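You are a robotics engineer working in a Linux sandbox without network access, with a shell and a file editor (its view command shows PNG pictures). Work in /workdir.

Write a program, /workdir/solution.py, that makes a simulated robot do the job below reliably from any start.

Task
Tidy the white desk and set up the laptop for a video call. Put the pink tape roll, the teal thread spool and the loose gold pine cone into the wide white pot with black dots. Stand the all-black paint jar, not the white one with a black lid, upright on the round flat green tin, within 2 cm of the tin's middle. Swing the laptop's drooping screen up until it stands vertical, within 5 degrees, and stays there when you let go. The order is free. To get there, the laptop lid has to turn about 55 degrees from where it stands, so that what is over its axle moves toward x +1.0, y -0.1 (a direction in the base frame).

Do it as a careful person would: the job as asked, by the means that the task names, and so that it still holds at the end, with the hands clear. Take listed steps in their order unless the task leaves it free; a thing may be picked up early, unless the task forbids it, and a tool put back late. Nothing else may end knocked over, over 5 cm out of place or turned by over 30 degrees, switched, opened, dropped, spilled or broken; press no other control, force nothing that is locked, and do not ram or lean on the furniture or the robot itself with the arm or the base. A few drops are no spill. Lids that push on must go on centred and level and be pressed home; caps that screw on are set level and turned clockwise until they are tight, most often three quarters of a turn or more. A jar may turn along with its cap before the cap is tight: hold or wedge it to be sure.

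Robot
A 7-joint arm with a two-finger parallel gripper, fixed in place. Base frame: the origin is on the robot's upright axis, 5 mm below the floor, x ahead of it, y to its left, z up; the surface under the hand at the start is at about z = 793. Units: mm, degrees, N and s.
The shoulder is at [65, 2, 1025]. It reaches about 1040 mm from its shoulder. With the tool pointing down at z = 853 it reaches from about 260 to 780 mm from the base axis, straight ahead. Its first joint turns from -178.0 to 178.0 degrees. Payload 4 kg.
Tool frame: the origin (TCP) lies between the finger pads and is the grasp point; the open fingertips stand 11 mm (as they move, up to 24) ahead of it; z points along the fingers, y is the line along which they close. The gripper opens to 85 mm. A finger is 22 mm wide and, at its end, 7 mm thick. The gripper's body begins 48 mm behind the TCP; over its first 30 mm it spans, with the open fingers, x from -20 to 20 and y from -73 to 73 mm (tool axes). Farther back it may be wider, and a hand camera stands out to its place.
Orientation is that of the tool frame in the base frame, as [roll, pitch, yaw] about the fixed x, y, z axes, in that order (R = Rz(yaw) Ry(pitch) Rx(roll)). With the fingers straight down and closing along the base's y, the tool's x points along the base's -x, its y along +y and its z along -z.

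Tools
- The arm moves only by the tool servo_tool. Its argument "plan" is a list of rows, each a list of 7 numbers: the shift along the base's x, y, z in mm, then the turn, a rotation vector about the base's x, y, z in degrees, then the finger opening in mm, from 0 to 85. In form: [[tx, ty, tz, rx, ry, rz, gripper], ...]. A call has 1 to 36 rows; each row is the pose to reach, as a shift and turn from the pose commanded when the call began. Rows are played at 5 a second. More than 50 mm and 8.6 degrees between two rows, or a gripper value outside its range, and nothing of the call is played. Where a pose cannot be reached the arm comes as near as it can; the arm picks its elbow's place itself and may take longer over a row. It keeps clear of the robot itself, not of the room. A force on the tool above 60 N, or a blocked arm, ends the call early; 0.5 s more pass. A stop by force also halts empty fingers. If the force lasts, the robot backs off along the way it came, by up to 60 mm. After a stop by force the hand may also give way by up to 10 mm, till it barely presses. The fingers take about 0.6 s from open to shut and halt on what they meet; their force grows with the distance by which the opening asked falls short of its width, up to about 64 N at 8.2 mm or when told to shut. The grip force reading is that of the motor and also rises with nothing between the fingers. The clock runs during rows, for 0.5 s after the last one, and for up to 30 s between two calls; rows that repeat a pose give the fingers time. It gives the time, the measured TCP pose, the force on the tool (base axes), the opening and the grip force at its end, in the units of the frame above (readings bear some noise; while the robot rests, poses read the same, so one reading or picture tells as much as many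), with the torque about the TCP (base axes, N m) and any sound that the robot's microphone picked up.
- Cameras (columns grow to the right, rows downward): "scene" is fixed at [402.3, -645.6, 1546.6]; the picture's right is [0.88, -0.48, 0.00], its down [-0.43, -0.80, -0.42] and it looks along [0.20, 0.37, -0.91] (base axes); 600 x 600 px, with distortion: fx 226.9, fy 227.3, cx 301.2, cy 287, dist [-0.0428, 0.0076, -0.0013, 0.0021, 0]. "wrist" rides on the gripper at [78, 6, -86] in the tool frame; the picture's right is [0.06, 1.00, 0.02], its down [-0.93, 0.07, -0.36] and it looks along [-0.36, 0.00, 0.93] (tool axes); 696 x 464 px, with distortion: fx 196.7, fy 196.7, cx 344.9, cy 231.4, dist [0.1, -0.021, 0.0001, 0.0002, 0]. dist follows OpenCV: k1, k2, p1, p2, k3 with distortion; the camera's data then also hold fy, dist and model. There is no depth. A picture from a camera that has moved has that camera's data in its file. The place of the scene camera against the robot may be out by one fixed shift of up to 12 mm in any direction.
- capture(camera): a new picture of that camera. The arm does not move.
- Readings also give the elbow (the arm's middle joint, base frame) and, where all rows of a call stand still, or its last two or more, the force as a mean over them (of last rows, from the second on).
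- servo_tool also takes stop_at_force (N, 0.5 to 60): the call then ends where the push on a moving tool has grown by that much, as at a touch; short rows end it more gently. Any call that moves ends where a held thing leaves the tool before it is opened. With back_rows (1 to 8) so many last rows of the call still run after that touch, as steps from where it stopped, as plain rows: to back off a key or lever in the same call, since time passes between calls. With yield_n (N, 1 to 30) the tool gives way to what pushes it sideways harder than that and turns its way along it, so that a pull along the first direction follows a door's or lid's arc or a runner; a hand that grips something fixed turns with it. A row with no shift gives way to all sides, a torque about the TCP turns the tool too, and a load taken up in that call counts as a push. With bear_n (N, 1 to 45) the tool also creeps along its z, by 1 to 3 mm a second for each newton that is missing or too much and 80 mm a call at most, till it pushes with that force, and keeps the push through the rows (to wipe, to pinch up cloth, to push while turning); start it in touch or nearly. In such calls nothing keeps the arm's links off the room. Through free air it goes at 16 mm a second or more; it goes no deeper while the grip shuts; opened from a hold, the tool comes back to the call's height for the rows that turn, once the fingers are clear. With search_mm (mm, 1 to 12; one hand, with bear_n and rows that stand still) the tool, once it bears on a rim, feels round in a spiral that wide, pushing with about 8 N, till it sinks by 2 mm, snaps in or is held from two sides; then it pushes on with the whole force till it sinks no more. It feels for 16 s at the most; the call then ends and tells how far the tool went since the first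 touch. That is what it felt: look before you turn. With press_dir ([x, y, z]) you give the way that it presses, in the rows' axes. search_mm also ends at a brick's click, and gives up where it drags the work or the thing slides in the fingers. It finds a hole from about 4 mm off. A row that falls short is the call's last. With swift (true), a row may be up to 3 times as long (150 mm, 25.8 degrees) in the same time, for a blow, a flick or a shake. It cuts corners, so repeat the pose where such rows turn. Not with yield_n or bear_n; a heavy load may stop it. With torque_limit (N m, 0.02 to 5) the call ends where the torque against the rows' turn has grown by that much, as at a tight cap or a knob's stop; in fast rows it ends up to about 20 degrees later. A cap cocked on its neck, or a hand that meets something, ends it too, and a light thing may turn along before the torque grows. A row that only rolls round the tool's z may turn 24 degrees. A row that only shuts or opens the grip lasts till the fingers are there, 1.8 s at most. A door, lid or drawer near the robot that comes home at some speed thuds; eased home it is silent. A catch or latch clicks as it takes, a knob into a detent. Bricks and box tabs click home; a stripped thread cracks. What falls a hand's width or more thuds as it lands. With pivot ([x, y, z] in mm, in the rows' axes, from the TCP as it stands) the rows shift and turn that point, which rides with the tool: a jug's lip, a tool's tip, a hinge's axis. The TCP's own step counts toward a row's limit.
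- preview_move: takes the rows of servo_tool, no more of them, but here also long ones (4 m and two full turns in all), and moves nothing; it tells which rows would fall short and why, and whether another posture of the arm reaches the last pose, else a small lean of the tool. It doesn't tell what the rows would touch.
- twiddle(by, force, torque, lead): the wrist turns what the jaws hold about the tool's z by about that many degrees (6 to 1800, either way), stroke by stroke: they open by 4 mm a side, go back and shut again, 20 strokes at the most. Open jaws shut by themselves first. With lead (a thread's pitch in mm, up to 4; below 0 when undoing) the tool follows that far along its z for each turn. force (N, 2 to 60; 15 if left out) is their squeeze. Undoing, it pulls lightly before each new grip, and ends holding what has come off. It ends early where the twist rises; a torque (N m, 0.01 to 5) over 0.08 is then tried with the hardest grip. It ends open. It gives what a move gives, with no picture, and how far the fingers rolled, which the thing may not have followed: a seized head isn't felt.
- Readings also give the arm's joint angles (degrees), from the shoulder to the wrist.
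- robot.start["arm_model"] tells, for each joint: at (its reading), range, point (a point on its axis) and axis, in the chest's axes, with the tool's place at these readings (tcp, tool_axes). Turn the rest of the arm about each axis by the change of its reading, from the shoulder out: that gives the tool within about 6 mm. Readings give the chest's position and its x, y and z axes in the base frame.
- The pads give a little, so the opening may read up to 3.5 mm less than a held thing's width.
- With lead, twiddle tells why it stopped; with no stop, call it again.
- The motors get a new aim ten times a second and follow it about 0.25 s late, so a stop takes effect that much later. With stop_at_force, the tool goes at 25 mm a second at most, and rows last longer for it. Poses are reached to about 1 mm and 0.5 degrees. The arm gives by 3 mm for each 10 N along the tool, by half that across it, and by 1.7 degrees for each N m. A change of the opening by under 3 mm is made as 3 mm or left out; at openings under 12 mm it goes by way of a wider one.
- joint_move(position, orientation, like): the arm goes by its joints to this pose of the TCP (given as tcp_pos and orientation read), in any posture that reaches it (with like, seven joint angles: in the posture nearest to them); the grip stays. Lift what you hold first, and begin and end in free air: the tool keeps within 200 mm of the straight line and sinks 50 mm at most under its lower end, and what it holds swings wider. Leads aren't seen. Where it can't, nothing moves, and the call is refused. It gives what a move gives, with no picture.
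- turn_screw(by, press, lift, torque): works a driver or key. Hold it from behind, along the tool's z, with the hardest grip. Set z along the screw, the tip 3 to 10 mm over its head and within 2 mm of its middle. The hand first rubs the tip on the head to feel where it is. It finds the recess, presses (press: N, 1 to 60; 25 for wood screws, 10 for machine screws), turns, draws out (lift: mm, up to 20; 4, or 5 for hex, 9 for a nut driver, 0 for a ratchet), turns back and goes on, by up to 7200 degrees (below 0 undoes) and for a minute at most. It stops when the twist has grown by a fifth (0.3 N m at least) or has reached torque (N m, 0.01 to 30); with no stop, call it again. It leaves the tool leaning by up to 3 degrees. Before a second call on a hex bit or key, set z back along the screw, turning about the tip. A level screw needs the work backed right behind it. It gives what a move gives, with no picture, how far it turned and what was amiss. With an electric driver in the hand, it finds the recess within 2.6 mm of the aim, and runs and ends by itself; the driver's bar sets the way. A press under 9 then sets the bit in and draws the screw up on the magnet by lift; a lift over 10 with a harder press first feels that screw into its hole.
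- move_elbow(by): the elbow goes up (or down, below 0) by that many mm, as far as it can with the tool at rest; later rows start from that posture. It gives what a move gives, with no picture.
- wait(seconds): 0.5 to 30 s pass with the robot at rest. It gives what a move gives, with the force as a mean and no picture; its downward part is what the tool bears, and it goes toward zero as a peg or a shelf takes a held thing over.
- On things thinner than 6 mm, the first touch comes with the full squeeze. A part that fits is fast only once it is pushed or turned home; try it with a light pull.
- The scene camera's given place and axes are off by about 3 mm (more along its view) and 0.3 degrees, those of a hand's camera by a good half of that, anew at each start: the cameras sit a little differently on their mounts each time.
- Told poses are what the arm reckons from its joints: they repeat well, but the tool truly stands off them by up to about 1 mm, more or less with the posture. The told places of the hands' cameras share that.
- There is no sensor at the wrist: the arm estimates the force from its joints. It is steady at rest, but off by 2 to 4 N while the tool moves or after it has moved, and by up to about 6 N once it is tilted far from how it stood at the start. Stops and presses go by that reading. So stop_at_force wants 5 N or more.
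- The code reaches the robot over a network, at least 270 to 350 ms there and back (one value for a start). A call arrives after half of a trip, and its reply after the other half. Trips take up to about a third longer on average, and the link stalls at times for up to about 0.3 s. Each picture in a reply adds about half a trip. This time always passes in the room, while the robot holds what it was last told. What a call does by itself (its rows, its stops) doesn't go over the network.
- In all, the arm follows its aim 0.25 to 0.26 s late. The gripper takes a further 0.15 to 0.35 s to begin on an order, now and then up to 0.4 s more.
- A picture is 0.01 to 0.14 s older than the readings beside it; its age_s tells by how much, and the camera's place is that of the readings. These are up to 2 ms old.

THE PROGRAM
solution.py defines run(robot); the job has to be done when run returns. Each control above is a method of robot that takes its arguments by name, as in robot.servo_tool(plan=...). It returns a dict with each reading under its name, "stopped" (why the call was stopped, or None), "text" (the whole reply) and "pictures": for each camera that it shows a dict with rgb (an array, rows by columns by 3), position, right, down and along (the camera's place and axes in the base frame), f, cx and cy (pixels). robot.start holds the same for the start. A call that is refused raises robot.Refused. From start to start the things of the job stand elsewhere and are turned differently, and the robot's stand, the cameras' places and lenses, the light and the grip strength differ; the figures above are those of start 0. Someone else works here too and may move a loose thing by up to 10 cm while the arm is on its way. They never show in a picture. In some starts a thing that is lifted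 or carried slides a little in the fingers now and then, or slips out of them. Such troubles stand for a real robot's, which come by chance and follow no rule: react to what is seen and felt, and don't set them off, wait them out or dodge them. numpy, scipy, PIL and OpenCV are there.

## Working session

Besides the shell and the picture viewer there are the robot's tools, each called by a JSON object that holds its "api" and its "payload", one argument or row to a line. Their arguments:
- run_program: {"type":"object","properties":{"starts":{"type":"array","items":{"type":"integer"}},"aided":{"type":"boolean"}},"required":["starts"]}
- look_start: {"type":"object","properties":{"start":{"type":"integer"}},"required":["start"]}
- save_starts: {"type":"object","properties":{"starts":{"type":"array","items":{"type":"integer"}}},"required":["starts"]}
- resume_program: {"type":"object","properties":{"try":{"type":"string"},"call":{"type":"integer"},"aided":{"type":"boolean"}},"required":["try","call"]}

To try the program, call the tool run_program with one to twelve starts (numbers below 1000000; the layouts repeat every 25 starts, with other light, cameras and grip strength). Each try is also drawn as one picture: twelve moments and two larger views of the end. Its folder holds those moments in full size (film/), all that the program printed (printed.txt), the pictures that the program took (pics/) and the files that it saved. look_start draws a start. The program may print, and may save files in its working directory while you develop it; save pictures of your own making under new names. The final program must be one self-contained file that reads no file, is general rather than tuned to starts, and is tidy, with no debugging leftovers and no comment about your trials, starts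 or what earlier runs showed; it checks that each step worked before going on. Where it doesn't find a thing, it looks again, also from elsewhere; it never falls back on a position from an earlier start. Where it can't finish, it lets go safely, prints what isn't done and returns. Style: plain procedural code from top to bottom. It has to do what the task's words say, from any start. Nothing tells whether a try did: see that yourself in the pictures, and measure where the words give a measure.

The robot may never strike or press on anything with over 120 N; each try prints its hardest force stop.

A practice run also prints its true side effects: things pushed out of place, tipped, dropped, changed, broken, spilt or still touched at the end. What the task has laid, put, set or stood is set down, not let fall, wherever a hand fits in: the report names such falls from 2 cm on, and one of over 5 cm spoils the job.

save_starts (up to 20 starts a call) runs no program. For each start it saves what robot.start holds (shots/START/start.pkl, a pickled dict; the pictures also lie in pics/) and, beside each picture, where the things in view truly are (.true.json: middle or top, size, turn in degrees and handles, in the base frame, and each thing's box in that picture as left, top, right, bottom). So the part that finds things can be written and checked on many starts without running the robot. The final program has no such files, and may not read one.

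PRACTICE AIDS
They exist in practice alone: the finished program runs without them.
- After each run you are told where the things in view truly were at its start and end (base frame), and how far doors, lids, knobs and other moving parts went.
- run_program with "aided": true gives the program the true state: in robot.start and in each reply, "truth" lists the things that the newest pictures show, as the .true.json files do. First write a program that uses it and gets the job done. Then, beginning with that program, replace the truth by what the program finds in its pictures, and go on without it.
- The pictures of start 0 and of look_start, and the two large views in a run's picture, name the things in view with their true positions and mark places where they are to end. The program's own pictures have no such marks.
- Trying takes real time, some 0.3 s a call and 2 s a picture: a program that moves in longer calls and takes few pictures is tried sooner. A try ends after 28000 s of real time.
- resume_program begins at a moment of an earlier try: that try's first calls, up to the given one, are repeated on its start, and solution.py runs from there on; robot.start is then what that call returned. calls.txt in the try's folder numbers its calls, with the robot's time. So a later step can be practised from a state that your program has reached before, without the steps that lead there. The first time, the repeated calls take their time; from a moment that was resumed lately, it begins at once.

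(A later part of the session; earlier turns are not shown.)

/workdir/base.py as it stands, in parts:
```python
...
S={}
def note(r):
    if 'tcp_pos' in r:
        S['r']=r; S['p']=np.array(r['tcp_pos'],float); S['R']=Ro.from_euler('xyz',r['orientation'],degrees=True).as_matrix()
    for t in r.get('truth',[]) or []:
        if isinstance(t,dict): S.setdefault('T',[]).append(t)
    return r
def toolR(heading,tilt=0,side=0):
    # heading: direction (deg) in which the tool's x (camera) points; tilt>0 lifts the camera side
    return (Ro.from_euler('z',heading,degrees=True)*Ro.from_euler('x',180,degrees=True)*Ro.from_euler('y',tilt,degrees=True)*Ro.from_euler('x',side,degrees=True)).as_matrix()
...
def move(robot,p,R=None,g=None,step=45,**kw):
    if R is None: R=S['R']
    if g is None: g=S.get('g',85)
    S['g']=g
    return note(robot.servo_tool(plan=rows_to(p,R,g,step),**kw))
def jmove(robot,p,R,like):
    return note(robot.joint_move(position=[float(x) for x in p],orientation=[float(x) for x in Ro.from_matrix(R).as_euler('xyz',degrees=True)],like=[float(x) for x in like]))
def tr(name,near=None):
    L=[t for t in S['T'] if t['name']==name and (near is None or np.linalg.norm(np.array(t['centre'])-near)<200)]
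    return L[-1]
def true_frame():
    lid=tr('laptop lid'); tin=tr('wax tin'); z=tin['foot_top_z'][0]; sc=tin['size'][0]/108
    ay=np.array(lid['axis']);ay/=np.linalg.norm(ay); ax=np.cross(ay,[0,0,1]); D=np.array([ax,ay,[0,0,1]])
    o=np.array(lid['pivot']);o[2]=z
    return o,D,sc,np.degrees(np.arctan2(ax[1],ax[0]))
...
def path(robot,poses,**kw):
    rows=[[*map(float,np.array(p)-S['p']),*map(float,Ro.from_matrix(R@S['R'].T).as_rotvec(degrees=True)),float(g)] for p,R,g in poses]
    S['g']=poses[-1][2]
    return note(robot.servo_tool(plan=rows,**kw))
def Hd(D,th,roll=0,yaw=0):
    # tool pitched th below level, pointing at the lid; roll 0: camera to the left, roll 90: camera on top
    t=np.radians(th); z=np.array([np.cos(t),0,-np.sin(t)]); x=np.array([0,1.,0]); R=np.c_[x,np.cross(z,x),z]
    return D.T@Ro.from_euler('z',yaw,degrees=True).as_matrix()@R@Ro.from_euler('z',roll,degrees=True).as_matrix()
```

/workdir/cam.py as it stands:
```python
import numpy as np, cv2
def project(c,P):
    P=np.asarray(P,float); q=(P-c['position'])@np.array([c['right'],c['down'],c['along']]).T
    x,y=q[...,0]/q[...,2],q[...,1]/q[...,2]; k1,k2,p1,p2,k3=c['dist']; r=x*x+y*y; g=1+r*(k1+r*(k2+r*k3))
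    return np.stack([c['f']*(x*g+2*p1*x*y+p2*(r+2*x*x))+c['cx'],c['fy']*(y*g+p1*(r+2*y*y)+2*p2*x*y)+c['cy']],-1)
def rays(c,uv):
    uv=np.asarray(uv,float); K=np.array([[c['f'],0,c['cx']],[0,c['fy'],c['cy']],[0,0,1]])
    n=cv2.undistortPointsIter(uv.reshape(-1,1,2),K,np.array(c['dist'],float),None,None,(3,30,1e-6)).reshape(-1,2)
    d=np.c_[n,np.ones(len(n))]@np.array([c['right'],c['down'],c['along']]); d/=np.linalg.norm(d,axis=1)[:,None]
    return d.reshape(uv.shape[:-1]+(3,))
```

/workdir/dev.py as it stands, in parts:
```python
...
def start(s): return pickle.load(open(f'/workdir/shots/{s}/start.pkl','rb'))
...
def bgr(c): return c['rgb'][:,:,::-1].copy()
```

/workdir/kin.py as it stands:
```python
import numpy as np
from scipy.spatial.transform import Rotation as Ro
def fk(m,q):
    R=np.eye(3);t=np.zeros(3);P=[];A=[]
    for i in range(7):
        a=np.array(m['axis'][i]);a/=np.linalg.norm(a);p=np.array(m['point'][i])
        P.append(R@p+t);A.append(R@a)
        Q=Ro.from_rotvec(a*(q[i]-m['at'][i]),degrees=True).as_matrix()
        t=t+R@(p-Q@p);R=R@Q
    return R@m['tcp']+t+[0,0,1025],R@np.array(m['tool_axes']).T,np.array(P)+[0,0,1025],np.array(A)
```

{"api": "run_program", "payload": {
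  "starts": [100,6],
  "aided": true
}}

```text
start 100: the program ran to its end; ended at 74 s after 30 calls; force stops 0; side effects: laptop is still touched; picture: runs/015_start100/film.png
truly, at the start (base frame, mm): paper tape roll middle [416.0, 48.0, 801.0], turned 151.0 degrees; polka dot pot middle [432.0, -683.0, 858.0], turned 84.0 degrees; thread spool middle [372.0, 181.0, 822.0], turned 11.0 degrees; pine cone middle [494.0, 121.0, 826.0], turned 2.0 degrees; chalk paint pot middle [444.0, 203.0, 832.0], turned 153.0 degrees; wax tin middle [546.0, 240.0, 817.0], turned -107.0 degrees; laptop lid middle [636.0, -223.0, 974.0], turned to 35.0 degrees (shut 0.0, open 125.0); note slip middle [403.0, -81.0, 793.0], its own corners [[362.0, -15.0, 793.0], [360.0, -146.0, 793.0], [444.0, -147.0, 793.0], [446.0, -16.0, 793.0]], 100% lying open; laptop middle [610.0, -221.0, 879.0], turned -95.0 degrees; note slip middle [400.0, -228.0, 793.0], its own corners [[355.0, -165.0, 793.0], [362.0, -296.0, 793.0], [446.0, -291.0, 793.0], [439.0, -160.0, 793.0]], 100% lying open; laptop riser middle [608.0, -221.0, 831.0], turned -95.0 degrees; laptop power key middle [485.0, -395.0, 889.0], slid to -0.0 (shut 0.0, open 3.0)
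truly, at the end (base frame, mm): paper tape roll middle [416.0, 48.0, 801.0], turned 151.0 degrees; polka dot pot middle [432.0, -683.0, 858.0], turned 84.0 degrees; wax tin middle [546.0, 240.0, 817.0], turned -107.0 degrees; laptop lid middle [679.0, -236.0, 985.0], turned to 40.6 degrees (shut 0.0, open 125.0); laptop riser middle [608.0, -221.0, 831.0], turned -95.0 degrees; laptop middle [645.0, -231.0, 879.0], turned -98.0 degrees; note slip middle [403.0, -81.0, 793.0], its own corners [[362.0, -15.0, 793.0], [360.0, -146.0, 793.0], [444.0, -147.0, 793.0], [446.0, -16.0, 793.0]], 100% lying open; note slip middle [400.0, -228.0, 793.0], its own corners [[355.0, -165.0, 793.0], [362.0, -296.0, 793.0], [446.0, -291.0, 793.0], [439.0, -160.0, 793.0]], 100% lying open; laptop power key middle [511.0, -398.0, 889.0], slid to -0.0 (shut 0.0, open 3.0); bead jar middle [801.0, 38.0, 865.0], turned -74.0 degrees; chalk paint pot middle [656.0, 146.0, 832.0], turned -91.0 degrees; note slip middle [398.0, -375.0, 793.0], its own corners [[348.0, -315.0, 793.0], [364.0, -445.0, 793.0], [447.0, -435.0, 793.0], [431.0, -305.0, 793.0]], 100% lying open; bead jar middle [515.0, -506.0, 844.0], turned -146.0 degrees; arm lamp plug middle [967.0, -7.0, 929.0], turned -91.0 degrees; arm lamp cord middle [933.0, 35.0, 819.0]; arm lamp middle [772.0, 117.0, 1069.0], turned -91.0 degrees
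truly, parts that move: laptop lid turns from 0 (shut) to 125 (open) degrees: 35 at the start, 34.9 to 41 on the way, 40.6 at the end; laptop power key slides from 0 (shut) to 3 (open) mm: -0 at the start, -0 to -0 on the way, -0 at the end
home th 60.2 a 35.0 l -143 w 39.7 [-338   26  267] [0 0 0] [ 2 -1 -1] T 0.3 [-11  32  98  -8  65] 
pull -17.354044381025005
pre th 88.2 a 35.0 l 3 w 74.9 [-307   97  157] [0 0 0] [0 1 1] T 0.1 [13 31 88 -7 79] 
elbow th 88.1 a 35.0 l 3 w 75.1 [-308   97  157] [0 0 0] [0 1 1] T 0.1 [13 31 88 -7 79] 
k th 58.5 a 35.0 l 134 w 62.0 [-216   80   16] [0 0 0] [1 0 0] T 0.4 [ 17  16 123 -28  10] 
in th 45.3 a 35.0 l 155 w 58.8 [-165   70   11] [0 0 0] [ 2  0 -2] T 0.2 [ 24 -15 127 -19 -17] 
4 th 54.3 a 36.9 l 175 w 43.7 [-160   71    3] [ 8 -3  0] [ 2 -1  1] T 0.6 [ 24   2 117 -22   3]  the arm was blocked (hand o
7 th 57.6 a 39.0 l 183 w 42.4 [-159   72    2] [17 -7  0] [2 0 0] T 0.5 [ 26   6 111 -20  11]  the arm was blocked (hand o
10 th 60.5 a 41.0 l 190 w 40.9 [-156   74    1] [ 25 -10   0] [1 0 3] T 0.6 [ 28   9 106 -17  18]  the arm was blocked (hand o
end th 60.5 a 41.0 l 190 w 40.9 [-156   74    1] [ 25 -10   0] [1 0 3] T 0.6 [ 28   9 106 -17  18]  the arm was blocked (hand o
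off th 50.2 a 41.0 l 174 w 76.8 [-162   76    4] [ 30 -11   0] [2 0 0] T 0.5 [ 26  -4 117 -18  -4] 
rolled th 48.6 a 41.0 l 166 w 80.2 [-165   75    9] [ 30 -11   0] [ 1 -1 -1] T 0.3 [ 27 -19 119 -51 -11] 
end th 49.4 a 40.9 l 172 w 81.4 [-164   75    2] [ 32 -12   0] [-10   3  45] T 0.9 [ 28 -15 118 -52 -10] 
off th 39.9 a 40.8 l 152 w 106.3 [-166   77    6] [ 32 -13   0] [ 2 -1  0] T 0.6 [ 34 -36 126 -31 -32] 
rolled th 61.4 a 40.8 l 181 w 43.2 [-166   77    6] [ 32 -13   0] [ 2 -1  0] T 0.4 [ 27  13 105 -20  20] 
0 th 62.0 a 40.7 l 187 w 43.0 [-165   77    0] [ 35 -14   0] [-11   4  46] T 0.8 [ 28  12 104 -21  21] 
end th 62.0 a 40.7 l 187 w 43.0 [-165   77    0] [ 35 -14   0] [-11   4  46] T 0.8 [ 28  12 104 -21  21] 
off th 52.3 a 40.6 l 174 w 75.7 [-169   78    1] [ 35 -15   0] [2 0 1] T 0.5 [ 26   0 116 -22   0]

start 6: the program ran to its end; ended at 69 s after 30 calls; force stops 0; side effects: laptop is still touched; picture: runs/015_start6/film.png
truly, at the start (base frame, mm): paper tape roll middle [400.0, 7.0, 789.0], turned -127.0 degrees; polka dot pot middle [404.0, -703.0, 847.0], turned -171.0 degrees; thread spool middle [550.0, 107.0, 810.0], turned 3.0 degrees; pine cone middle [475.0, 50.0, 815.0], turned -154.0 degrees; chalk paint pot middle [407.0, 192.0, 820.0], turned 67.0 degrees; wax tin middle [552.0, 198.0, 805.0], turned -5.0 degrees; laptop lid middle [631.0, -256.0, 963.0], turned to 35.0 degrees (shut 0.0, open 125.0)
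truly, at the end (base frame, mm): paper tape roll middle [400.0, 7.0, 789.0], turned -127.0 degrees; polka dot pot middle [404.0, -703.0, 847.0], turned -171.0 degrees; thread spool middle [550.0, 107.0, 810.0], turned 3.0 degrees; pine cone middle [475.0, 50.0, 815.0], turned -154.0 degrees; chalk paint pot middle [407.0, 192.0, 820.0], turned 67.0 degrees; wax tin middle [552.0, 198.0, 805.0], turned -5.0 degrees; laptop lid middle [674.0, -285.0, 977.0], turned to 42.5 degrees (shut 0.0, open 125.0); laptop riser middle [603.0, -251.0, 820.0], turned -101.0 degrees; laptop middle [638.0, -275.0, 868.0], turned -106.0 degrees; note slip middle [413.0, -92.0, 782.0], its own corners [[379.0, -22.0, 781.0], [364.0, -152.0, 781.0], [447.0, -161.0, 782.0], [462.0, -32.0, 781.0]], 100% lying open; note slip middle [396.0, -237.0, 782.0], its own corners [[357.0, -170.0, 781.0], [351.0, -300.0, 781.0], [435.0, -304.0, 782.0], [441.0, -174.0, 782.0]], 100% lying open; bead jar middle [814.0, 1.0, 853.0], turned -79.0 degrees; chalk paint pot middle [686.0, 107.0, 820.0], turned -97.0 degrees; note slip middle [379.0, -382.0, 782.0], its own corners [[336.0, -318.0, 781.0], [339.0, -448.0, 782.0], [422.0, -446.0, 781.0], [419.0, -316.0, 782.0]], 100% lying open; arm lamp plug middle [978.0, -74.0, 917.0], turned -97.0 degrees; arm lamp cord middle [948.0, -30.0, 807.0]
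truly, parts that move: laptop lid turns from 0 (shut) to 125 (open) degrees: 35 at the start, 34.8 to 42.7 on the way, 42.5 at the end; laptop power key slides from 0 (shut) to 3 (open) mm: -0 at the start, -0 to -0 on the way, -0 at the end
home th 59.9 a 35.0 l -161 w 45.6 [-351   -2  278] [0 0 0] [-1  0 -1] T -0.2 [-11  32  98  -9  65] 
pull -9.404343158278607
pre th 88.1 a 35.0 l 3 w 74.8 [-305   89  156] [0 0 0] [-1  0  2] T -0.3 [15 28 88 -8 77] 
elbow th 88.1 a 35.0 l 3 w 75.0 [-305   89  156] [0 0 0] [-1  0  2] T -0.3 [15 28 88 -8 77] 
k th 58.2 a 35.0 l 133 w 63.6 [-214   75   15] [0 0 0] [-1  1 -1] T -0.3 [ 19  10 122 -27   8] 
in th 45.1 a 35.0 l 153 w 57.9 [-164   70   12] [0 0 0] [ 0  1 -1] T -0.3 [ 26 -12 126 -15 -18] 
6 th 62.2 a 42.1 l 190 w 44.3 [-159   70    0] [ 9 -2  0] [-1 -1  1] T -0.0 [ 28   8 107 -15  18]  the arm was blocked (hand o
end th 62.2 a 42.1 l 190 w 44.3 [-159   70    0] [ 9 -2  0] [-1 -1  1] T -0.0 [ 28   8 107 -15  18]  the arm was blocked (hand o
off th 52.0 a 42.0 l 174 w 80.2 [-165   72    2] [13 -4  0] [1 0 0] T -0.1 [ 27  -4 118 -16  -3] 
rolled th 49.6 a 42.0 l 166 w 81.4 [-163   70    9] [13 -4  0] [ 0  1 -2] T -0.3 [ 28 -17 119 -49 -10] 
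2 th 53.2 a 42.3 l 182 w 72.0 [-157   79    0] [ 24 -25   0] [-5  0  0] T -1.2 [ 29   8 113 -52   1]  the arm was blocked (hand o
end th 54.3 a 42.6 l 185 w 69.8 [-156   83    0] [ 31 -29   0] [-10   3  46] T -0.7 [ 30  14 111 -51   6] 
off th 48.4 a 42.7 l 172 w 92.9 [-162   83    1] [ 31 -29   0] [2 0 4] T 0.0 [ 30 -15 118 -44 -13] 
rolled th 63.1 a 42.6 l 185 w 47.1 [-166   93    4] [ 31 -29   0] [ 0 -1  0] T -0.1 [ 30  18 102 -24  23] 
0 th 64.3 a 42.6 l 192 w 45.6 [-165   94   -2] [ 34 -30   0] [-15   3  44] T -0.0 [ 32  16 100 -23  25] 
end th 64.3 a 42.6 l 192 w 45.6 [-165   94   -2] [ 34 -30   0] [-15   3  44] T -0.0 [ 32  16 100 -23  25] 
off th 53.7 a 42.5 l 176 w 82.1 [-170   96    0] [ 35 -31   0] [2 0 2] T 0.0 [ 28   2 113 -26   2]
```

```bash
cd /workdir && cat >> base.py <<'EOF'
def posture(p,R):
    w=np.array(p)-309.5*R[:,2]-[60,1.3,1025]; r=np.hypot(w[0],w[1]); d=min(np.hypot(r,w[2]),735); a,b=420.8,314.4
    q1=np.arctan2(w[1],w[0]); q4=np.pi-np.arccos((a*a+b*b-d*d)/(2*a*b)); q2=np.arctan2(r,w[2])-np.arccos((a*a+d*d-b*b)/(2*a*d))
    M=Ro.from_euler('ZY',[q1,q2+q4]).as_matrix().T@R@np.diag([-1,-1,1.])
    e=Ro.from_matrix(M).as_euler('ZYZ',degrees=True)
    if abs(e[0])>90: e=np.array([e[0]+180,-e[1],e[2]+180])
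    e=(e+180)%360-180
    return np.r_[np.degrees([q1,q2,0,q4]),-e[0],e[1],-e[2]]
def jgo(robot,p,R): return jmove(robot,p,R,posture(p,R))
EOF
python3 -c "
from dev import *
from kin import *
from base import posture
m=start(0)['arm_model']
for q in ([20,30,0,90,0,30,40],[-40,10,0,120,20,-30,130],[10,50,0,40,-30,90,-100]):
    p,R,_,_=fk(m,q);print(q,posture(p,R))
"
cat base.py > solution.py && cat >> solution.py <<'EOF'
def run(robot):
    r=note(robot.start)
    o,D,sc,yaw=true_frame(); piv0=piv=np.array(tr('laptop lid')['pivot']); L=284*sc
    y0=70*sc
    pt=np.array([0,0,24.])
    T0=piv+np.array([-167*sc,y0,0])@D; az=np.degrees(np.arctan2(T0[1]-1,T0[0]-60)); U=np.array([np.cos(np.radians(az)),np.sin(np.radians(az)),0]); AX=np.cross([0,0,1],U)
    def H(th,roll): return Hd(D,th,roll,az-yaw)
    def at(rb,h,R,pt=pt):
        pv=np.array(tr('laptop lid')['pivot']); k=((pv-T0)@D[0]-rb)/(U@D[0]); return T0+U*k+[0,0,h-3]-R@pt
    def st(n,show=True):
        t=tr('laptop lid'); z=D@S['R'][:,2]; tip=D@(S['p']+S['R']@pt-t['pivot']); th=np.arctan2(-z[2],z[0]); a=np.radians(t['now'])
        e=np.array([L*np.cos(a)+tip[0],L*np.sin(a)-tip[2]]); l=e@[np.cos(th),np.sin(th)]; w=e@[-np.sin(th),np.cos(th)]
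        F=D@S['r']['ft_force']; T=D@(S['r']['torque']+np.cross(-S['R']@pt/1000,S['r']['ft_force']))
        if show or S['r']['stopped']: print(n,'th %.1f a %.1f l %.0f w %.1f'%(np.degrees(th),t['now'],l,w),tip.round().astype(int),(D@(t['pivot']-piv0)).round().astype(int),F.round().astype(int),'T',T,np.round(S['r']['joint angles']).astype(int)[1:6],(S['r']['stopped'] or ''))
        return t['now'],l
    rb=165*sc
    jgo(robot,np.array([420,-140,1180])@D,toolR(yaw,30)); st('home')
    a=np.radians(35); E=L*np.array([np.cos(a),np.sin(a)])
    def key(l,th):
        t=np.radians(th); R=H(th,-40); q=E+np.array([np.sin(t),-np.cos(t)])*(75 if th>60 else 62)-l*np.array([np.cos(t),np.sin(t)]); return at(q[0],max(q[1],14),R),R,0
    jgo(robot,*key(0,88)[:2]); st('pre')
    move(robot,*key(115,75),step=15)
    move(robot,*key(130,58),step=15); st('k')
    R=H(45,-40); move(robot,at(rb,14,R),R,0,step=8); st('in')
    kw=dict(bear_n=45,press_dir=[0,0,-1])
    def turn(step,n=4):
        rows=[[0,0,0,*map(float,AX*step/n*(i+1)),0] for i in range(n)]
        note(robot.servo_tool(plan=rows,pivot=[float(x) for x in S['R']@pt],**kw))
    note(robot.servo_tool(plan=[[0,0,0,0,0,0,0]]*8,**kw)); st('bear'); print(S['r']['text'][:600])
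    for k in range(18):
        turn(2,3)
        a,l=st(k)
        if l>200: break
EOF
```

```text
[20, 30, 0, 90, 0, 30, 40] [20.  30.   0.  90.1  0.  29.9 40. ]
[-40, 10, 0, 120, 20, -30, 130] [-39.9  10.1   0.  119.9  19.9 -30.  130.1]
[10, 50, 0, 40, -30, 90, -100] [  10.    50.     0.    40.1  -30.    90.  -100. ]
```

{"api": "run_program", "payload": {
  "starts": [100],
  "aided": true
}}

```text
start 100: the program ran to its end; ended at 48 s after 22 calls; force stops 0; side effects: laptop is still touched; laptop lid is still touched; picture: runs/016_start100/film.png
truly, at the start (base frame, mm): paper tape roll middle [416.0, 48.0, 801.0], turned 151.0 degrees; polka dot pot middle [432.0, -683.0, 858.0], turned 84.0 degrees; thread spool middle [372.0, 181.0, 822.0], turned 11.0 degrees; pine cone middle [494.0, 121.0, 826.0], turned 2.0 degrees; chalk paint pot middle [444.0, 203.0, 832.0], turned 153.0 degrees; wax tin middle [546.0, 240.0, 817.0], turned -107.0 degrees; laptop lid middle [636.0, -223.0, 974.0], turned to 35.0 degrees (shut 0.0, open 125.0); note slip middle [403.0, -81.0, 793.0], its own corners [[362.0, -15.0, 793.0], [360.0, -146.0, 793.0], [444.0, -147.0, 793.0], [446.0, -16.0, 793.0]], 100% lying open; laptop middle [610.0, -221.0, 879.0], turned -95.0 degrees; note slip middle [400.0, -228.0, 793.0], its own corners [[355.0, -165.0, 793.0], [362.0, -296.0, 793.0], [446.0, -291.0, 793.0], [439.0, -160.0, 793.0]], 100% lying open; laptop riser middle [608.0, -221.0, 831.0], turned -95.0 degrees; laptop power key middle [485.0, -395.0, 889.0], slid to -0.0 (shut 0.0, open 3.0)
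truly, at the end (base frame, mm): paper tape roll middle [416.0, 48.0, 801.0], turned 151.0 degrees; polka dot pot middle [432.0, -683.0, 858.0], turned 84.0 degrees; thread spool middle [372.0, 181.0, 822.0], turned 11.0 degrees; pine cone middle [494.0, 121.0, 826.0], turned 2.0 degrees; chalk paint pot middle [444.0, 203.0, 832.0], turned 153.0 degrees; laptop lid middle [661.0, -228.0, 993.0], turned to 44.9 degrees (shut 0.0, open 125.0); laptop middle [619.0, -224.0, 879.0], turned -96.0 degrees; note slip middle [403.0, -81.0, 793.0], its own corners [[362.0, -15.0, 793.0], [360.0, -146.0, 793.0], [444.0, -147.0, 793.0], [446.0, -16.0, 793.0]], 100% lying open; note slip middle [400.0, -228.0, 793.0], its own corners [[355.0, -165.0, 793.0], [362.0, -296.0, 793.0], [446.0, -291.0, 793.0], [439.0, -160.0, 793.0]], 100% lying open; laptop power key middle [492.0, -396.0, 889.0], slid to -0.0 (shut 0.0, open 3.0); bead jar middle [801.0, 38.0, 865.0], turned -74.0 degrees; chalk paint pot middle [656.0, 146.0, 832.0], turned -91.0 degrees; note slip middle [398.0, -375.0, 793.0], its own corners [[348.0, -315.0, 793.0], [364.0, -445.0, 793.0], [447.0, -435.0, 793.0], [431.0, -305.0, 793.0]], 100% lying open; bead jar middle [515.0, -506.0, 844.0], turned -146.0 degrees; arm lamp plug middle [967.0, -7.0, 929.0], turned -91.0 degrees; arm lamp cord middle [933.0, 35.0, 819.0]
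truly, parts that move: laptop lid turns from 0 (shut) to 125 (open) degrees: 35 at the start, 34.8 to 44.9 on the way, 44.9 at the end; laptop power key slides from 0 (shut) to 3 (open) mm: -0 at the start, -0 to -0 on the way, -0 at the end
3  0.3] [ 16  -1 122   3   9] 
in th 45.6 a 35.0 l 155 w 57.8 [-165   69   11] [0 0 0] [ 2 -1 -1] T [-0.   0.2  0.3] [ 23   2 128   3 -15] 
bear th 42.6 a 35.0 l 158 w 70.4 [-164   69    4] [ 2 -1  0] [-12   0  44] T [0.3 0.8 0.4] [ 25   3 130   4 -23] 
t: 25.2
tcp_pos: [580.0, -146.5, 911.9]
orientation: [139.5, 28.0, 103.3]
ft_force: [-11.9, 1.0, 43.8]
mean force: [-6.54, 0.15, 25.09]
torque: [0.19, 0.19, 0.41]
finger_gap: 0.0
grip_force: 29.2
joint angles: [-13.9, 25.4, 2.8, 129.9, 3.7, -23.0, 125.7]
elbow: [234.0, -49.0, 1405.1]
joints allow a turn about the tool's z of: [360.0, -160.0]
chest position: [-1.1, 0.3, 1024.8]
chest axes: [[1.0, 0.0, 0.0012], [0.0, 1.0, -0.0003], [-0.0012, 0.0003, 1.0]]
0 th 44.6 a 34.9 l 161 w 65.0 [-164   69    3] [ 3 -1  0] [-12   0  45] T [0.3 0.8 0.5] [ 25   3 128   4 -19] 
1 th 46.6 a 34.9 l 163 w 59.2 [-164   69    3] [ 3 -1  0] [-12   0  45] T [0.3 0.9 0.4] [ 24   2 126   4 -14] 
2 th 48.6 a 34.9 l 166 w 53.8 [-164   69    3] [ 3 -1  0] [-9  1 43] T [0.3 0.8 0.3] [ 24   1 124   5 -10] 
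3 th 50.6 a 34.8 l 168 w 47.1 [-163   69    3] [ 3 -1  0] [-11   0  45] T [0.3 0.7 0.3] [ 24   1 122   5  -6] 
4 th 52.6 a 34.8 l 170 w 41.5 [-163   69    2] [ 3 -1  0] [-10   0  45] T [0.4 0.6 0.4] [ 24   0 120   5  -1] 
5 th 52.8 a 34.8 l 170 w 40.6 [-163   69    2] [ 3 -1  0] [-13   1  42] T [-0.2 -1.   0.3] [ 24  -1 120   5  -1] 
6 th 52.8 a 34.8 l 170 w 40.2 [-163   69    2] [ 6 -1  0] [-10   0  42] T [-0.2 -1.4  0.4] [ 24   0 119   5   0] 
7 th 53.0 a 34.9 l 170 w 40.2 [-162   70    2] [ 6 -2  0] [-12   1  43] T [-0.3 -1.9  0.4] [ 24  -1 119   6   0] 
8 th 54.3 a 35.8 l 173 w 40.4 [-162   70    2] [ 6 -2  0] [-1 -1 46] T [-0.5 -3.   0.3] [ 24  -2 117   6   3] 
9 th 56.3 a 37.0 l 177 w 40.0 [-162   70    2] [ 6 -2  0] [ 1  0 44] T [-0.7 -3.1  0.3] [ 24  -2 115   6   6] 
10 th 57.9 a 38.1 l 180 w 40.0 [-162   70    1] [ 6 -2  0] [ 1  0 45] T [-0.5 -3.1  0.3] [ 25  -3 113   5  10] 
11 th 60.1 a 39.6 l 185 w 40.0 [-162   70    1] [ 6 -2  0] [ 1 -1 44] T [-0.4 -3.5  0.4] [ 25  -3 111   5  14] 
12 th 61.5 a 40.6 l 188 w 40.4 [-162   70    1] [ 6 -2  0] [ 1  0 44] T [-0.4 -3.6  0.4] [ 26  -4 109   5  17] 
13 th 63.7 a 42.1 l 192 w 40.1 [-162   70    0] [ 6 -2  0] [ 2  1 46] T [-0.5 -3.6  0.3] [ 26  -4 106   5  21] 
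14 th 65.8 a 43.6 l 197 w 40.1 [-162   71    0] [ 9 -3  0] [-9  2 45] T [-0.4 -2.8  0. ] [ 27  -4 103   4  25] 
15 th 67.8 a 44.9 l 201 w 39.1 [-161   70    0] [ 9 -3  0] [-9  1 45] T [-0.1 -2.8  0.2] [ 28  -5 101   4  29]
```

```bash
cd /workdir && cat base.py > solution.py && cat >> solution.py <<'EOF'
def run(robot):
    r=note(robot.start)
    o,D0,sc,yaw0=true_frame(); piv0=np.array(tr('laptop lid')['pivot']); L=284*sc
    y0=70*sc; rb=167*sc
    pt=np.array([0,0,24.])
    def st(n,show=True):
        D=true_frame()[1]
        t=tr('laptop lid'); z=D@S['R'][:,2]; tip=D@(S['p']+S['R']@pt-t['pivot']); th=np.arctan2(-z[2],z[0]); a=np.radians(t['now'])
        e=np.array([L*np.cos(a)+tip[0],L*np.sin(a)-tip[2]]); l=e@[np.cos(th),np.sin(th)]; w=e@[-np.sin(th),np.cos(th)]
        F=D@S['r']['ft_force']; T=D@(S['r']['torque']+np.cross(-S['R']@pt/1000,S['r']['ft_force']))
        if show or S['r']['stopped']: print(n,'th %.1f a %.1f l %.0f w %.1f'%(np.degrees(th),t['now'],l,w),tip.round().astype(int),(D@(t['pivot']-piv0)).round().astype(int)[:2],F.round().astype(int),'T %.1f'%(T[1]),np.round(S['r']['joint angles']).astype(int)[2:6],(S['r']['stopped'] or '')[11:40])
        return t['now'],l
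    jgo(robot,np.array([420,-140,1180])@D0,toolR(yaw0,30)); move(robot,S['p'],None,0)
    for roll,wc,end in((-40,60,186),(30,88,234),(-20,62,999)):
        o,D,sc,yaw=true_frame(); piv=np.array(tr('laptop lid')['pivot']); a=np.radians(tr('laptop lid')['now']); E=L*np.array([np.cos(a),np.sin(a)])
        T0=piv+np.array([-rb,y0,0])@D; az=np.degrees(np.arctan2(T0[1]-1.3,T0[0]-60)); U=np.array([np.cos(np.radians(az)),np.sin(np.radians(az)),0]); AX=np.cross([0,0,1],U)
        def pose(u,h,th):
            R=Hd(D,th,roll,az-yaw); return T0+U*(rb-u)/(U@D[0])+[0,0,h]-R@pt,R,0
        e=E-[rb,11]; d=np.linalg.norm(e); th0=np.degrees(np.arctan2(e[1],e[0])-np.arcsin(wc/d)); l0=np.sqrt(d*d-wc*wc)
        way=[]
        for f in np.linspace(0,1,16):
            th=88+(th0-88)*f**1.5; t=np.radians(th); q=E+np.array([np.sin(t),-np.cos(t)])*(wc+15*(1-f*f))-l0*f*np.array([np.cos(t),np.sin(t)])
            way.append(pose(q[0],max(q[1],11),th))
        move(robot,*way[0],step=30); jgo(robot,*way[0][:2]); st('pre',0)
        path(robot,way[1:]); st('in')
        kw=dict(bear_n=45,press_dir=[0,0,-1])
        def turn(step,n):
            rows=[[0,0,0,*map(float,AX*step/n*(i+1)),0] for i in range(n)]
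            note(robot.servo_tool(plan=rows,pivot=[float(x) for x in S['R']@pt],**kw))
        note(robot.servo_tool(plan=[[0,0,0,0,0,0,0]]*8,**kw)); nb=0
        for k in range(40):
            turn(3,6)
            an,l=st(k,end>900 and k%2); nb+=bool(S['r']['stopped'])
            if an>86 or l>end or nb>3: break
        st('end'); turn(-10,5); note(robot.servo_tool(plan=[[0,0,8.*i,0,0,0,0] for i in(1,2,3,4)])); st('off',0)
        move(robot,S['p']-S['R'][:,2]*100-U*30)
EOF
```

```text
(no output)
```

{"api": "run_program", "payload": {
  "starts": [100,6],
  "aided": true
}}

```text
start 100: the program ran to its end; ended at 128 s after 56 calls; force stops 0; side effects: laptop was pushed out of place; picture: runs/017_start100/film.png
truly, at the start (base frame, mm): paper tape roll middle [416.0, 48.0, 801.0], turned 151.0 degrees; polka dot pot middle [432.0, -683.0, 858.0], turned 84.0 degrees; thread spool middle [372.0, 181.0, 822.0], turned 11.0 degrees; pine cone middle [494.0, 121.0, 826.0], turned 2.0 degrees; chalk paint pot middle [444.0, 203.0, 832.0], turned 153.0 degrees; wax tin middle [546.0, 240.0, 817.0], turned -107.0 degrees; laptop lid middle [636.0, -223.0, 974.0], turned to 35.0 degrees (shut 0.0, open 125.0); note slip middle [403.0, -81.0, 793.0], its own corners [[362.0, -15.0, 793.0], [360.0, -146.0, 793.0], [444.0, -147.0, 793.0], [446.0, -16.0, 793.0]], 100% lying open; laptop middle [610.0, -221.0, 879.0], turned -95.0 degrees; note slip middle [400.0, -228.0, 793.0], its own corners [[355.0, -165.0, 793.0], [362.0, -296.0, 793.0], [446.0, -291.0, 793.0], [439.0, -160.0, 793.0]], 100% lying open; laptop riser middle [608.0, -221.0, 831.0], turned -95.0 degrees; laptop power key middle [485.0, -395.0, 889.0], slid to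 -0.0 (shut 0.0, open 3.0)
truly, at the end (base frame, mm): paper tape roll middle [416.0, 48.0, 801.0], turned 151.0 degrees; polka dot pot middle [432.0, -683.0, 858.0], turned 84.0 degrees; thread spool middle [372.0, 181.0, 822.0], turned 11.0 degrees; pine cone middle [494.0, 121.0, 826.0], turned 2.0 degrees; chalk paint pot middle [444.0, 203.0, 832.0], turned 153.0 degrees; wax tin middle [546.0, 240.0, 817.0], turned -107.0 degrees; laptop lid middle [751.0, -250.0, 1021.0], turned to 64.6 degrees (shut 0.0, open 125.0); laptop middle [672.0, -231.0, 879.0], turned -104.0 degrees; laptop riser middle [609.0, -221.0, 831.0], turned -95.0 degrees; laptop power key middle [523.0, -384.0, 889.0], slid to -0.0 (shut 0.0, open 3.0); bead jar middle [801.0, 38.0, 865.0], turned -74.0 degrees; note slip middle [403.0, -81.0, 793.0], its own corners [[362.0, -15.0, 793.0], [360.0, -146.0, 793.0], [444.0, -147.0, 793.0], [446.0, -16.0, 793.0]], 100% lying open; note slip middle [400.0, -228.0, 793.0], its own corners [[355.0, -165.0, 793.0], [362.0, -296.0, 793.0], [446.0, -291.0, 793.0], [439.0, -160.0, 793.0]], 100% lying open; chalk paint pot middle [656.0, 146.0, 832.0], turned -91.0 degrees; arm lamp plug middle [967.0, -7.0, 929.0], turned -91.0 degrees; acrylic paint bottle middle [828.0, -111.0, 1337.0], turned -122.0 degrees
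truly, parts that move: laptop lid turns from 0 (shut) to 125 (open) degrees: 35 at the start, 34.8 to 64.7 on the way, 64.6 at the end; laptop power key slides from 0 (shut) to 3 (open) mm: -0 at the start, -0 to -0 on the way, -0 at the end
in th 45.9 a 35.0 l 155 w 58.3 [-167   70   11] [0 0] [ 2  0 -2] T 0.2 [  0 128   0 -15] 
end th 62.7 a 40.9 l 188 w 41.2 [-165   70    0] [ 8 -3] [ 1  1 45] T -3.7 [ -3 108   1  19] 
in th 46.0 a 40.9 l 159 w 87.3 [-167   70   11] [ 4 -1] [1 0 0] T 0.3 [  0 127   0 -14] 
end th 79.3 a 57.6 l 236 w 57.7 [-165   69   -3] [14 -5] [-5  3 45] T -2.9 [-1 86  1 49] 
in th 78.0 a 57.5 l 220 w 61.5 [-167   69   11] [ 5 -2] [ 1 -1  0] T 0.3 [-2 89  1 48] 
1 th 83.2 a 57.5 l 240 w 42.3 [-166   71   -3] [ 6 -3] [-11   2  45] T 0.6 [-2 82  1 55] 
3 th 86.6 a 59.9 l 248 w 38.2 [-166   71   -4] [18 -5] [-1  2  4] T 0.2 [-2 75  1 62] row 6: the arm was blocked (h
5 th 89.1 a 62.1 l 254 w 39.2 [-168   70   -4] [ 33 -10] [0 1 4] T 0.3 [-2 67  1 69] row 6: the arm was blocked; t
7 th 91.4 a 64.1 l 260 w 37.0 [-168   70   -4] [ 44 -13] [0 1 5] T 0.3 [-2 60  2 75] row 6: the arm was blocked (h
9 th 93.5 a 64.7 l 263 w 37.6 [-175   67   -3] [ 63 -16] [0 1 2] T 0.1 [-2 51  2 82] row 6: the arm was blocked (h
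end th 93.5 a 64.7 l 263 w 37.6 [-175   67   -3] [ 63 -16] [0 1 2] T 0.1 [-2 51  2 82] row 6: the arm was blocked (h

start 6: the program ran to its end; ended at 135 s after 60 calls; force stops 0; side effects: laptop was pushed out of place; picture: runs/017_start6/film.png
truly, at the start (base frame, mm): paper tape roll middle [400.0, 7.0, 789.0], turned -127.0 degrees; polka dot pot middle [404.0, -703.0, 847.0], turned -171.0 degrees; thread spool middle [550.0, 107.0, 810.0], turned 3.0 degrees; pine cone middle [475.0, 50.0, 815.0], turned -154.0 degrees; chalk paint pot middle [407.0, 192.0, 820.0], turned 67.0 degrees; wax tin middle [552.0, 198.0, 805.0], turned -5.0 degrees; laptop lid middle [631.0, -256.0, 963.0], turned to 35.0 degrees (shut 0.0, open 125.0)
truly, at the end (base frame, mm): paper tape roll middle [400.0, 7.0, 789.0], turned -127.0 degrees; polka dot pot middle [404.0, -703.0, 847.0], turned -171.0 degrees; thread spool middle [550.0, 107.0, 810.0], turned 3.0 degrees; pine cone middle [475.0, 50.0, 815.0], turned -154.0 degrees; chalk paint pot middle [407.0, 192.0, 820.0], turned 67.0 degrees; wax tin middle [552.0, 198.0, 805.0], turned -5.0 degrees; laptop lid middle [764.0, -294.0, 1015.0], turned to 70.1 degrees (shut 0.0, open 125.0); laptop middle [678.0, -257.0, 868.0], turned -113.0 degrees; laptop riser middle [603.0, -251.0, 820.0], turned -101.0 degrees; laptop power key middle [507.0, -382.0, 878.0], slid to -0.0 (shut 0.0, open 3.0); bead jar middle [814.0, 1.0, 853.0], turned -79.0 degrees; note slip middle [413.0, -92.0, 782.0], its own corners [[379.0, -22.0, 781.0], [364.0, -152.0, 781.0], [447.0, -161.0, 782.0], [462.0, -32.0, 781.0]], 100% lying open; note slip middle [396.0, -237.0, 782.0], its own corners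 [[357.0, -170.0, 781.0], [351.0, -300.0, 781.0], [435.0, -304.0, 782.0], [441.0, -174.0, 782.0]], 100% lying open; chalk paint pot middle [686.0, 107.0, 820.0], turned -97.0 degrees; arm lamp plug middle [978.0, -74.0, 917.0], turned -97.0 degrees; acrylic paint bottle middle [831.0, -164.0, 1325.0], turned -128.0 degrees
truly, parts that move: laptop lid turns from 0 (shut) to 125 (open) degrees: 35 at the start, 34.8 to 70.1 on the way, 70.1 at the end; laptop power key slides from 0 (shut) to 3 (open) mm: -0 at the start, -0 to -0 on the way, -0 at the end
in th 45.5 a 35.0 l 152 w 58.7 [-166   70   11] [0 0] [-1  0 -1] T -0.3 [  1 126   1 -16] 
end th 62.9 a 40.8 l 186 w 41.4 [-165   67   -1] [ 9 -2] [-6 -1 45] T -3.9 [ -3 106   2  18] 
in th 45.6 a 40.8 l 156 w 87.0 [-166   69   11] [3 0] [-1  0 -1] T -0.3 [  2 126   2 -16] 
end th 82.0 a 59.3 l 241 w 53.8 [-163   70   -4] [13 -5] [-8  1 46] T -3.5 [-2 80  2 54] 
in th 80.0 a 59.3 l 224 w 60.9 [-165   70   11] [ 5 -3] [-1  0  1] T -0.2 [-1 85  1 51] 
1 th 84.6 a 59.2 l 243 w 43.6 [-164   71   -5] [ 8 -4] [-12   0  46] T -0.2 [-2 78  0 57] 
3 th 89.0 a 62.2 l 253 w 37.8 [-164   71   -5] [15 -5] [ 2  5 46] T -0.2 [-2 70  0 66] 
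5 th 94.4 a 67.5 l 268 w 36.6 [-165   71   -5] [16 -5] [ 2  0 46] T -0.6 [-1 61  1 76] 
6 th 96.5 a 69.7 l 274 w 36.1 [-165   70   -4] [21 -6] [-1  0  3] T -0.3 [-1 56  1 81] row 6: the arm was blocked (h
7 th 96.8 a 69.8 l 275 w 35.7 [-165   70   -5] [30 -7] [ 1  6 42] T -0.5 [-2 51  1 83] 
8 th 97.6 a 69.9 l 276 w 36.8 [-169   68   -4] [42 -9] [-4  0  3] T -0.6 [-2 46  2 86] row 6: the arm was blocked (h
9 th 98.0 a 69.9 l 276 w 35.0 [-170   66   -4] [50 -9] [ 0  5 38] T -0.5 [-2 41  2 90] 
10 th 99.5 a 69.9 l 278 w 34.4 [-177   62   -4] [61 -8] [0 1 2] T -0.1 [-2 35  2 95] row 6: the arm was blocked (h
11 th 99.8 a 70.0 l 278 w 33.6 [-177   61   -4] [68 -8] [-2  1 36] T -0.8 [-2 28  2 99] 
12 th 101.4 a 70.1 l 275 w 27.5 [-177   61    0] [73 -7] [ 0 -1  2] T -0.2 [ -2  17   2 106] row 6: the arm was blocked (h
end th 101.4 a 70.1 l 275 w 27.5 [-177   61    0] [73 -7] [ 0 -1  2] T -0.2 [ -2  17   2 106] row 6: the arm was blocked (h
```

```bash
cd /workdir && python3 - <<'EOF'
s=open('solution.py').read()
s=s.replace("(-20,62,999)):","(-20,62,999),(-20,62,998)):")
s=s.replace("        for k in range(40):\n","""        if end>900:
            if end==999: extra=0
            else: extra=88-np.degrees(a)
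            t=np.radians(88+extra); e=L*np.array([np.cos(t),np.sin(t)])-[rb-1,-2]; th1=np.degrees(np.arctan2(e[1],e[0])-np.arcsin(43/np.linalg.norm(e)))
            angs=list(np.linspace(0,th1-th0,29)[1:])+[th1-th0]*2+[th1-th0-2*i for i in range(1,6)]
            note(robot.servo_tool(plan=[[0,0,0,*map(float,AX*x),0] for x in angs],pivot=[float(x) for x in S['R']@pt],**kw)); print(th1)
        for k in range(40*(end<900)):
""")
open('solution.py','w').write(s)
EOF
```

```text
(no output)
```

{"api": "run_program", "payload": {
  "starts": [100,6],
  "aided": true
}}

```text
start 100: the program crashed; ended at 115 s after 49 calls; force stops 0; side effects: none; picture: runs/018_start100/film.png
truly, at the start (base frame, mm): paper tape roll middle [416.0, 48.0, 801.0], turned 151.0 degrees; polka dot pot middle [432.0, -683.0, 858.0], turned 84.0 degrees; thread spool middle [372.0, 181.0, 822.0], turned 11.0 degrees; pine cone middle [494.0, 121.0, 826.0], turned 2.0 degrees; chalk paint pot middle [444.0, 203.0, 832.0], turned 153.0 degrees; wax tin middle [546.0, 240.0, 817.0], turned -107.0 degrees; laptop lid middle [636.0, -223.0, 974.0], turned to 35.0 degrees (shut 0.0, open 125.0); note slip middle [403.0, -81.0, 793.0], its own corners [[362.0, -15.0, 793.0], [360.0, -146.0, 793.0], [444.0, -147.0, 793.0], [446.0, -16.0, 793.0]], 100% lying open; laptop middle [610.0, -221.0, 879.0], turned -95.0 degrees; note slip middle [400.0, -228.0, 793.0], its own corners [[355.0, -165.0, 793.0], [362.0, -296.0, 793.0], [446.0, -291.0, 793.0], [439.0, -160.0, 793.0]], 100% lying open; laptop riser middle [608.0, -221.0, 831.0], turned -95.0 degrees; laptop power key middle [485.0, -395.0, 889.0], slid to -0.0 (shut 0.0, open 3.0)
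truly, at the end (base frame, mm): paper tape roll middle [416.0, 48.0, 801.0], turned 151.0 degrees; polka dot pot middle [432.0, -683.0, 858.0], turned 84.0 degrees; thread spool middle [372.0, 181.0, 822.0], turned 11.0 degrees; pine cone middle [494.0, 121.0, 826.0], turned 2.0 degrees; chalk paint pot middle [444.0, 203.0, 832.0], turned 153.0 degrees; wax tin middle [546.0, 240.0, 817.0], turned -107.0 degrees; laptop lid middle [749.0, -240.0, 1031.0], turned to 76.3 degrees (shut 0.0, open 125.0); acrylic paint bottle middle [832.0, -157.0, 1337.0], turned -83.0 degrees; acrylic paint bottle middle [828.0, -111.0, 1337.0], turned -122.0 degrees; acrylic paint bottle middle [827.0, -207.0, 1337.0], turned -107.0 degrees; laptop middle [641.0, -225.0, 879.0], turned -98.0 degrees; acrylic paint bottle middle [828.0, -251.0, 1337.0], turned -97.0 degrees; acrylic paint bottle middle [832.0, -67.0, 1337.0], turned -123.0 degrees; laptop riser middle [609.0, -221.0, 831.0], turned -95.0 degrees; acrylic paint bottle middle [880.0, -195.0, 1348.0], turned -62.0 degrees; chalk paint pot middle [843.0, 16.0, 1325.0], turned -131.0 degrees
truly, parts that move: laptop lid turns from 0 (shut) to 125 (open) degrees: 35 at the start, 34.8 to 76.3 on the way, 76.3 at the end; laptop power key slides from 0 (shut) to 3 (open) mm: -0 at the start, -0 to -0 on the way, -0 at the end
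in th 45.9 a 35.0 l 155 w 58.3 [-167   70   11] [0 0] [ 2  0 -2] T 0.2 [  0 128   0 -15] 
end th 62.7 a 40.9 l 188 w 41.2 [-165   70    0] [ 8 -3] [ 1  1 45] T -3.7 [ -3 108   1  19] 
in th 46.0 a 40.9 l 159 w 87.3 [-167   70   11] [ 4 -1] [1 0 0] T 0.3 [  0 127   0 -14] 
end th 79.3 a 57.6 l 236 w 57.7 [-165   69   -3] [14 -5] [-5  3 45] T -2.9 [-1 86  1 49] 
in th 78.0 a 57.5 l 220 w 61.5 [-167   69   11] [ 5 -2] [ 1 -1  0] T 0.3 [-2 89  1 48] 
111.0514695174843
end th 102.0 a 76.3 l 293 w 41.0 [-169   69   -2] [29 -5] [0 1 3] T 0.2 [-1 45  1 92] row 27: the arm was blocked (
Traceback (most recent call last):
  File "solution.py", line 77, in run
    move(robot,*way[0],step=30); jgo(robot,*way[0][:2]); st('pre',0)
                                 ~~~^^^^^^^^^^^^^^^^^^^
  File "solution.py", line 53, in jgo
    def jgo(robot,p,R): return jmove(robot,p,R,posture(p,R))
                               ~~~~~^^^^^^^^^^^^^^^^^^^^^^^^
  File "solution.py", line 24, in jmove
    return note(robot.joint_move(position=[float(x) for x in p],orientation=[float(x) for x in Ro.from_matrix(R).as_euler('xyz',degrees=True)],like=[float(x) for x in like]))
                ~~~~~~~~~~~~~~~~^^^^^^^^^^^^^^^^^^^^^^^^^^^^^^^^^^^^^^^^^^^^^^^^^^^^^^^^^^^^^^^^^^^^^^^^^^^^^^^^^^^^^^^^^^^^^^^^^^^^^^^^^^^^^^^^^^^^^^^^^^^^^^^^^^^^^^^^^^^^^
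Refused: it found no way there; nothing moved

start 6: the program crashed; ended at 129 s after 55 calls; force stops 1, the hardest at 74 N; side effects: none; picture: runs/018_start6/film.png
truly, at the start (base frame, mm): paper tape roll middle [400.0, 7.0, 789.0], turned -127.0 degrees; polka dot pot middle [404.0, -703.0, 847.0], turned -171.0 degrees; thread spool middle [550.0, 107.0, 810.0], turned 3.0 degrees; pine cone middle [475.0, 50.0, 815.0], turned -154.0 degrees; chalk paint pot middle [407.0, 192.0, 820.0], turned 67.0 degrees; wax tin middle [552.0, 198.0, 805.0], turned -5.0 degrees; laptop lid middle [631.0, -256.0, 963.0], turned to 35.0 degrees (shut 0.0, open 125.0)
truly, at the end (base frame, mm): paper tape roll middle [400.0, 7.0, 789.0], turned -127.0 degrees; polka dot pot middle [404.0, -703.0, 847.0], turned -171.0 degrees; thread spool middle [550.0, 107.0, 810.0], turned 3.0 degrees; pine cone middle [475.0, 50.0, 815.0], turned -154.0 degrees; chalk paint pot middle [407.0, 192.0, 820.0], turned 67.0 degrees; wax tin middle [552.0, 198.0, 805.0], turned -5.0 degrees; laptop lid middle [739.0, -288.0, 1014.0], turned to 70.0 degrees (shut 0.0, open 125.0); acrylic paint bottle middle [830.0, -209.0, 1325.0], turned -89.0 degrees; acrylic paint bottle middle [831.0, -164.0, 1325.0], turned -128.0 degrees; acrylic paint bottle middle [820.0, -258.0, 1325.0], turned -113.0 degrees; acrylic paint bottle middle [839.0, -120.0, 1325.0], turned -129.0 degrees; acrylic paint bottle middle [817.0, -301.0, 1325.0], turned -103.0 degrees; laptop middle [649.0, -262.0, 868.0], turned -106.0 degrees; acrylic paint bottle middle [874.0, -251.0, 1339.0], turned -68.0 degrees; laptop riser middle [603.0, -251.0, 820.0], turned -101.0 degrees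; chalk paint pot middle [858.0, -39.0, 1311.0], turned -137.0 degrees
truly, parts that move: laptop lid turns from 0 (shut) to 125 (open) degrees: 35 at the start, 34.8 to 70 on the way, 70 at the end; laptop power key slides from 0 (shut) to 3 (open) mm: -0 at the start, -0 to -0 on the way, -0 at the end
in th 45.2 a 35.0 l 153 w 59.8 [-165   70   11] [0 0] [0 0 0] T -0.2 [  1 127   0 -17] 
7 th 58.6 a 38.7 l 180 w 42.8 [-163   68    0] [10 -3] [-1  0  1] T -0.1 [ -2 110   3  11] row 6: the arm was blocked (h
end th 63.3 a 41.5 l 189 w 41.5 [-163   69   -1] [19 -5] [-17   2  45] T -4.0 [ -4 103   3  20] 
in th 46.8 a 41.4 l 158 w 86.9 [-166   70   11] [14 -3] [-1  0  0] T -0.2 [  0 122  -1 -12] 
8 th 64.2 a 48.9 l 202 w 72.9 [-163   70   -1] [24 -7] [0 1 1] T 0.1 [  0 101   1  22] row 6: the arm was blocked (h
end th 81.4 a 58.4 l 239 w 52.0 [-163   70   -4] [ 35 -11] [-9  0 45] T -3.4 [-1 75  1 55] 
in th 78.8 a 58.4 l 222 w 61.9 [-165   69   10] [ 28 -10] [0 0 1] T -0.3 [-2 80  1 52] 
110.97740045112508
end th 96.8 a 70.0 l 275 w 35.7 [-164   68   -4] [ 44 -12] [-3  0  3] T -0.4 [-2 46  2 86] row 35: the force on the tool
Traceback (most recent call last):
  File "solution.py", line 77, in run
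    move(robot,*way[0],step=30); jgo(robot,*way[0][:2]); st('pre',0)
                                 ~~~^^^^^^^^^^^^^^^^^^^
  File "solution.py", line 53, in jgo
    def jgo(robot,p,R): return jmove(robot,p,R,posture(p,R))
                               ~~~~~^^^^^^^^^^^^^^^^^^^^^^^^
  File "solution.py", line 24, in jmove
    return note(robot.joint_move(position=[float(x) for x in p],orientation=[float(x) for x in Ro.from_matrix(R).as_euler('xyz',degrees=True)],like=[float(x) for x in like]))
                ~~~~~~~~~~~~~~~~^^^^^^^^^^^^^^^^^^^^^^^^^^^^^^^^^^^^^^^^^^^^^^^^^^^^^^^^^^^^^^^^^^^^^^^^^^^^^^^^^^^^^^^^^^^^^^^^^^^^^^^^^^^^^^^^^^^^^^^^^^^^^^^^^^^^^^^^^^^^^
Refused: it found no way there; nothing moved
```

```bash
cd /workdir && ls runs/013_start25/pics runs/014_start5/pics runs/013_start10/pics && cat runs/014_start5/pics/*wrist.json | tail -n 60 | tr -d ' \n' | cut -c1-1200; cat >> dev.py <<'EOF'
def pic(path):
    c=json.load(open(path.replace('.png','.json'))); c['rgb']=cv2.imread(path)[:,:,::-1].copy()
    for k in('position','right','down','along'): c[k]=np.array(c[k])
    return c
def plane_view(c,o,ex,ey,xs,ys):
    X,Y=np.meshgrid(xs,ys);P=o+X[...,None]*ex+Y[...,None]*ey;uv=project(c,P).astype(np.float32)
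    q=(P-c['position']);ok=(q@c['along'])>0.4*np.linalg.norm(q,axis=-1);uv[~ok]=-1
    return cv2.remap(bgr(c),uv[...,0],uv[...,1],cv2.INTER_CUBIC)
EOF
```

```text
runs/013_start10/pics:
000_scene.json
000_scene.png
000_wrist.json
000_wrist.png
042_scene.json
042_scene.png
043_wrist.json
043_wrist.png

runs/013_start25/pics:
000_scene.json
000_scene.png
000_wrist.json
000_wrist.png
041_scene.json
041_scene.png
042_wrist.json
042_wrist.png

runs/014_start5/pics:
000_scene.json
000_scene.png
000_wrist.json
000_wrist.png
073_scene.json
073_scene.png
074_wrist.json
074_wrist.png
{"position":[293.4,59.8,1282.9],"right":[0.0688,0.9973,0.0269],"down":[0.9325,-0.0738,0.3536],"along":[0.3546,0.0007,-0.935],"f":219.0,"cx":346.0,"cy":231.9,"fy":219.0,"dist":[0.1,0.0009,-0.0014,-0.0004,0],"model":"radial","age_s":0.037}{"position":[640.8,-6.6,1017.5],"right":[0.8883,0.266,-0.3746],"down":[0.3707,-0.8965,0.2425],"along":[-0.2713,-0.3542,-0.895],"f":219.0,"cx":346.0,"cy":231.9,"fy":219.0,"dist":[0.1,0.0009,-0.0014,-0.0004,0],"model":"radial","age_s":0.037}
```

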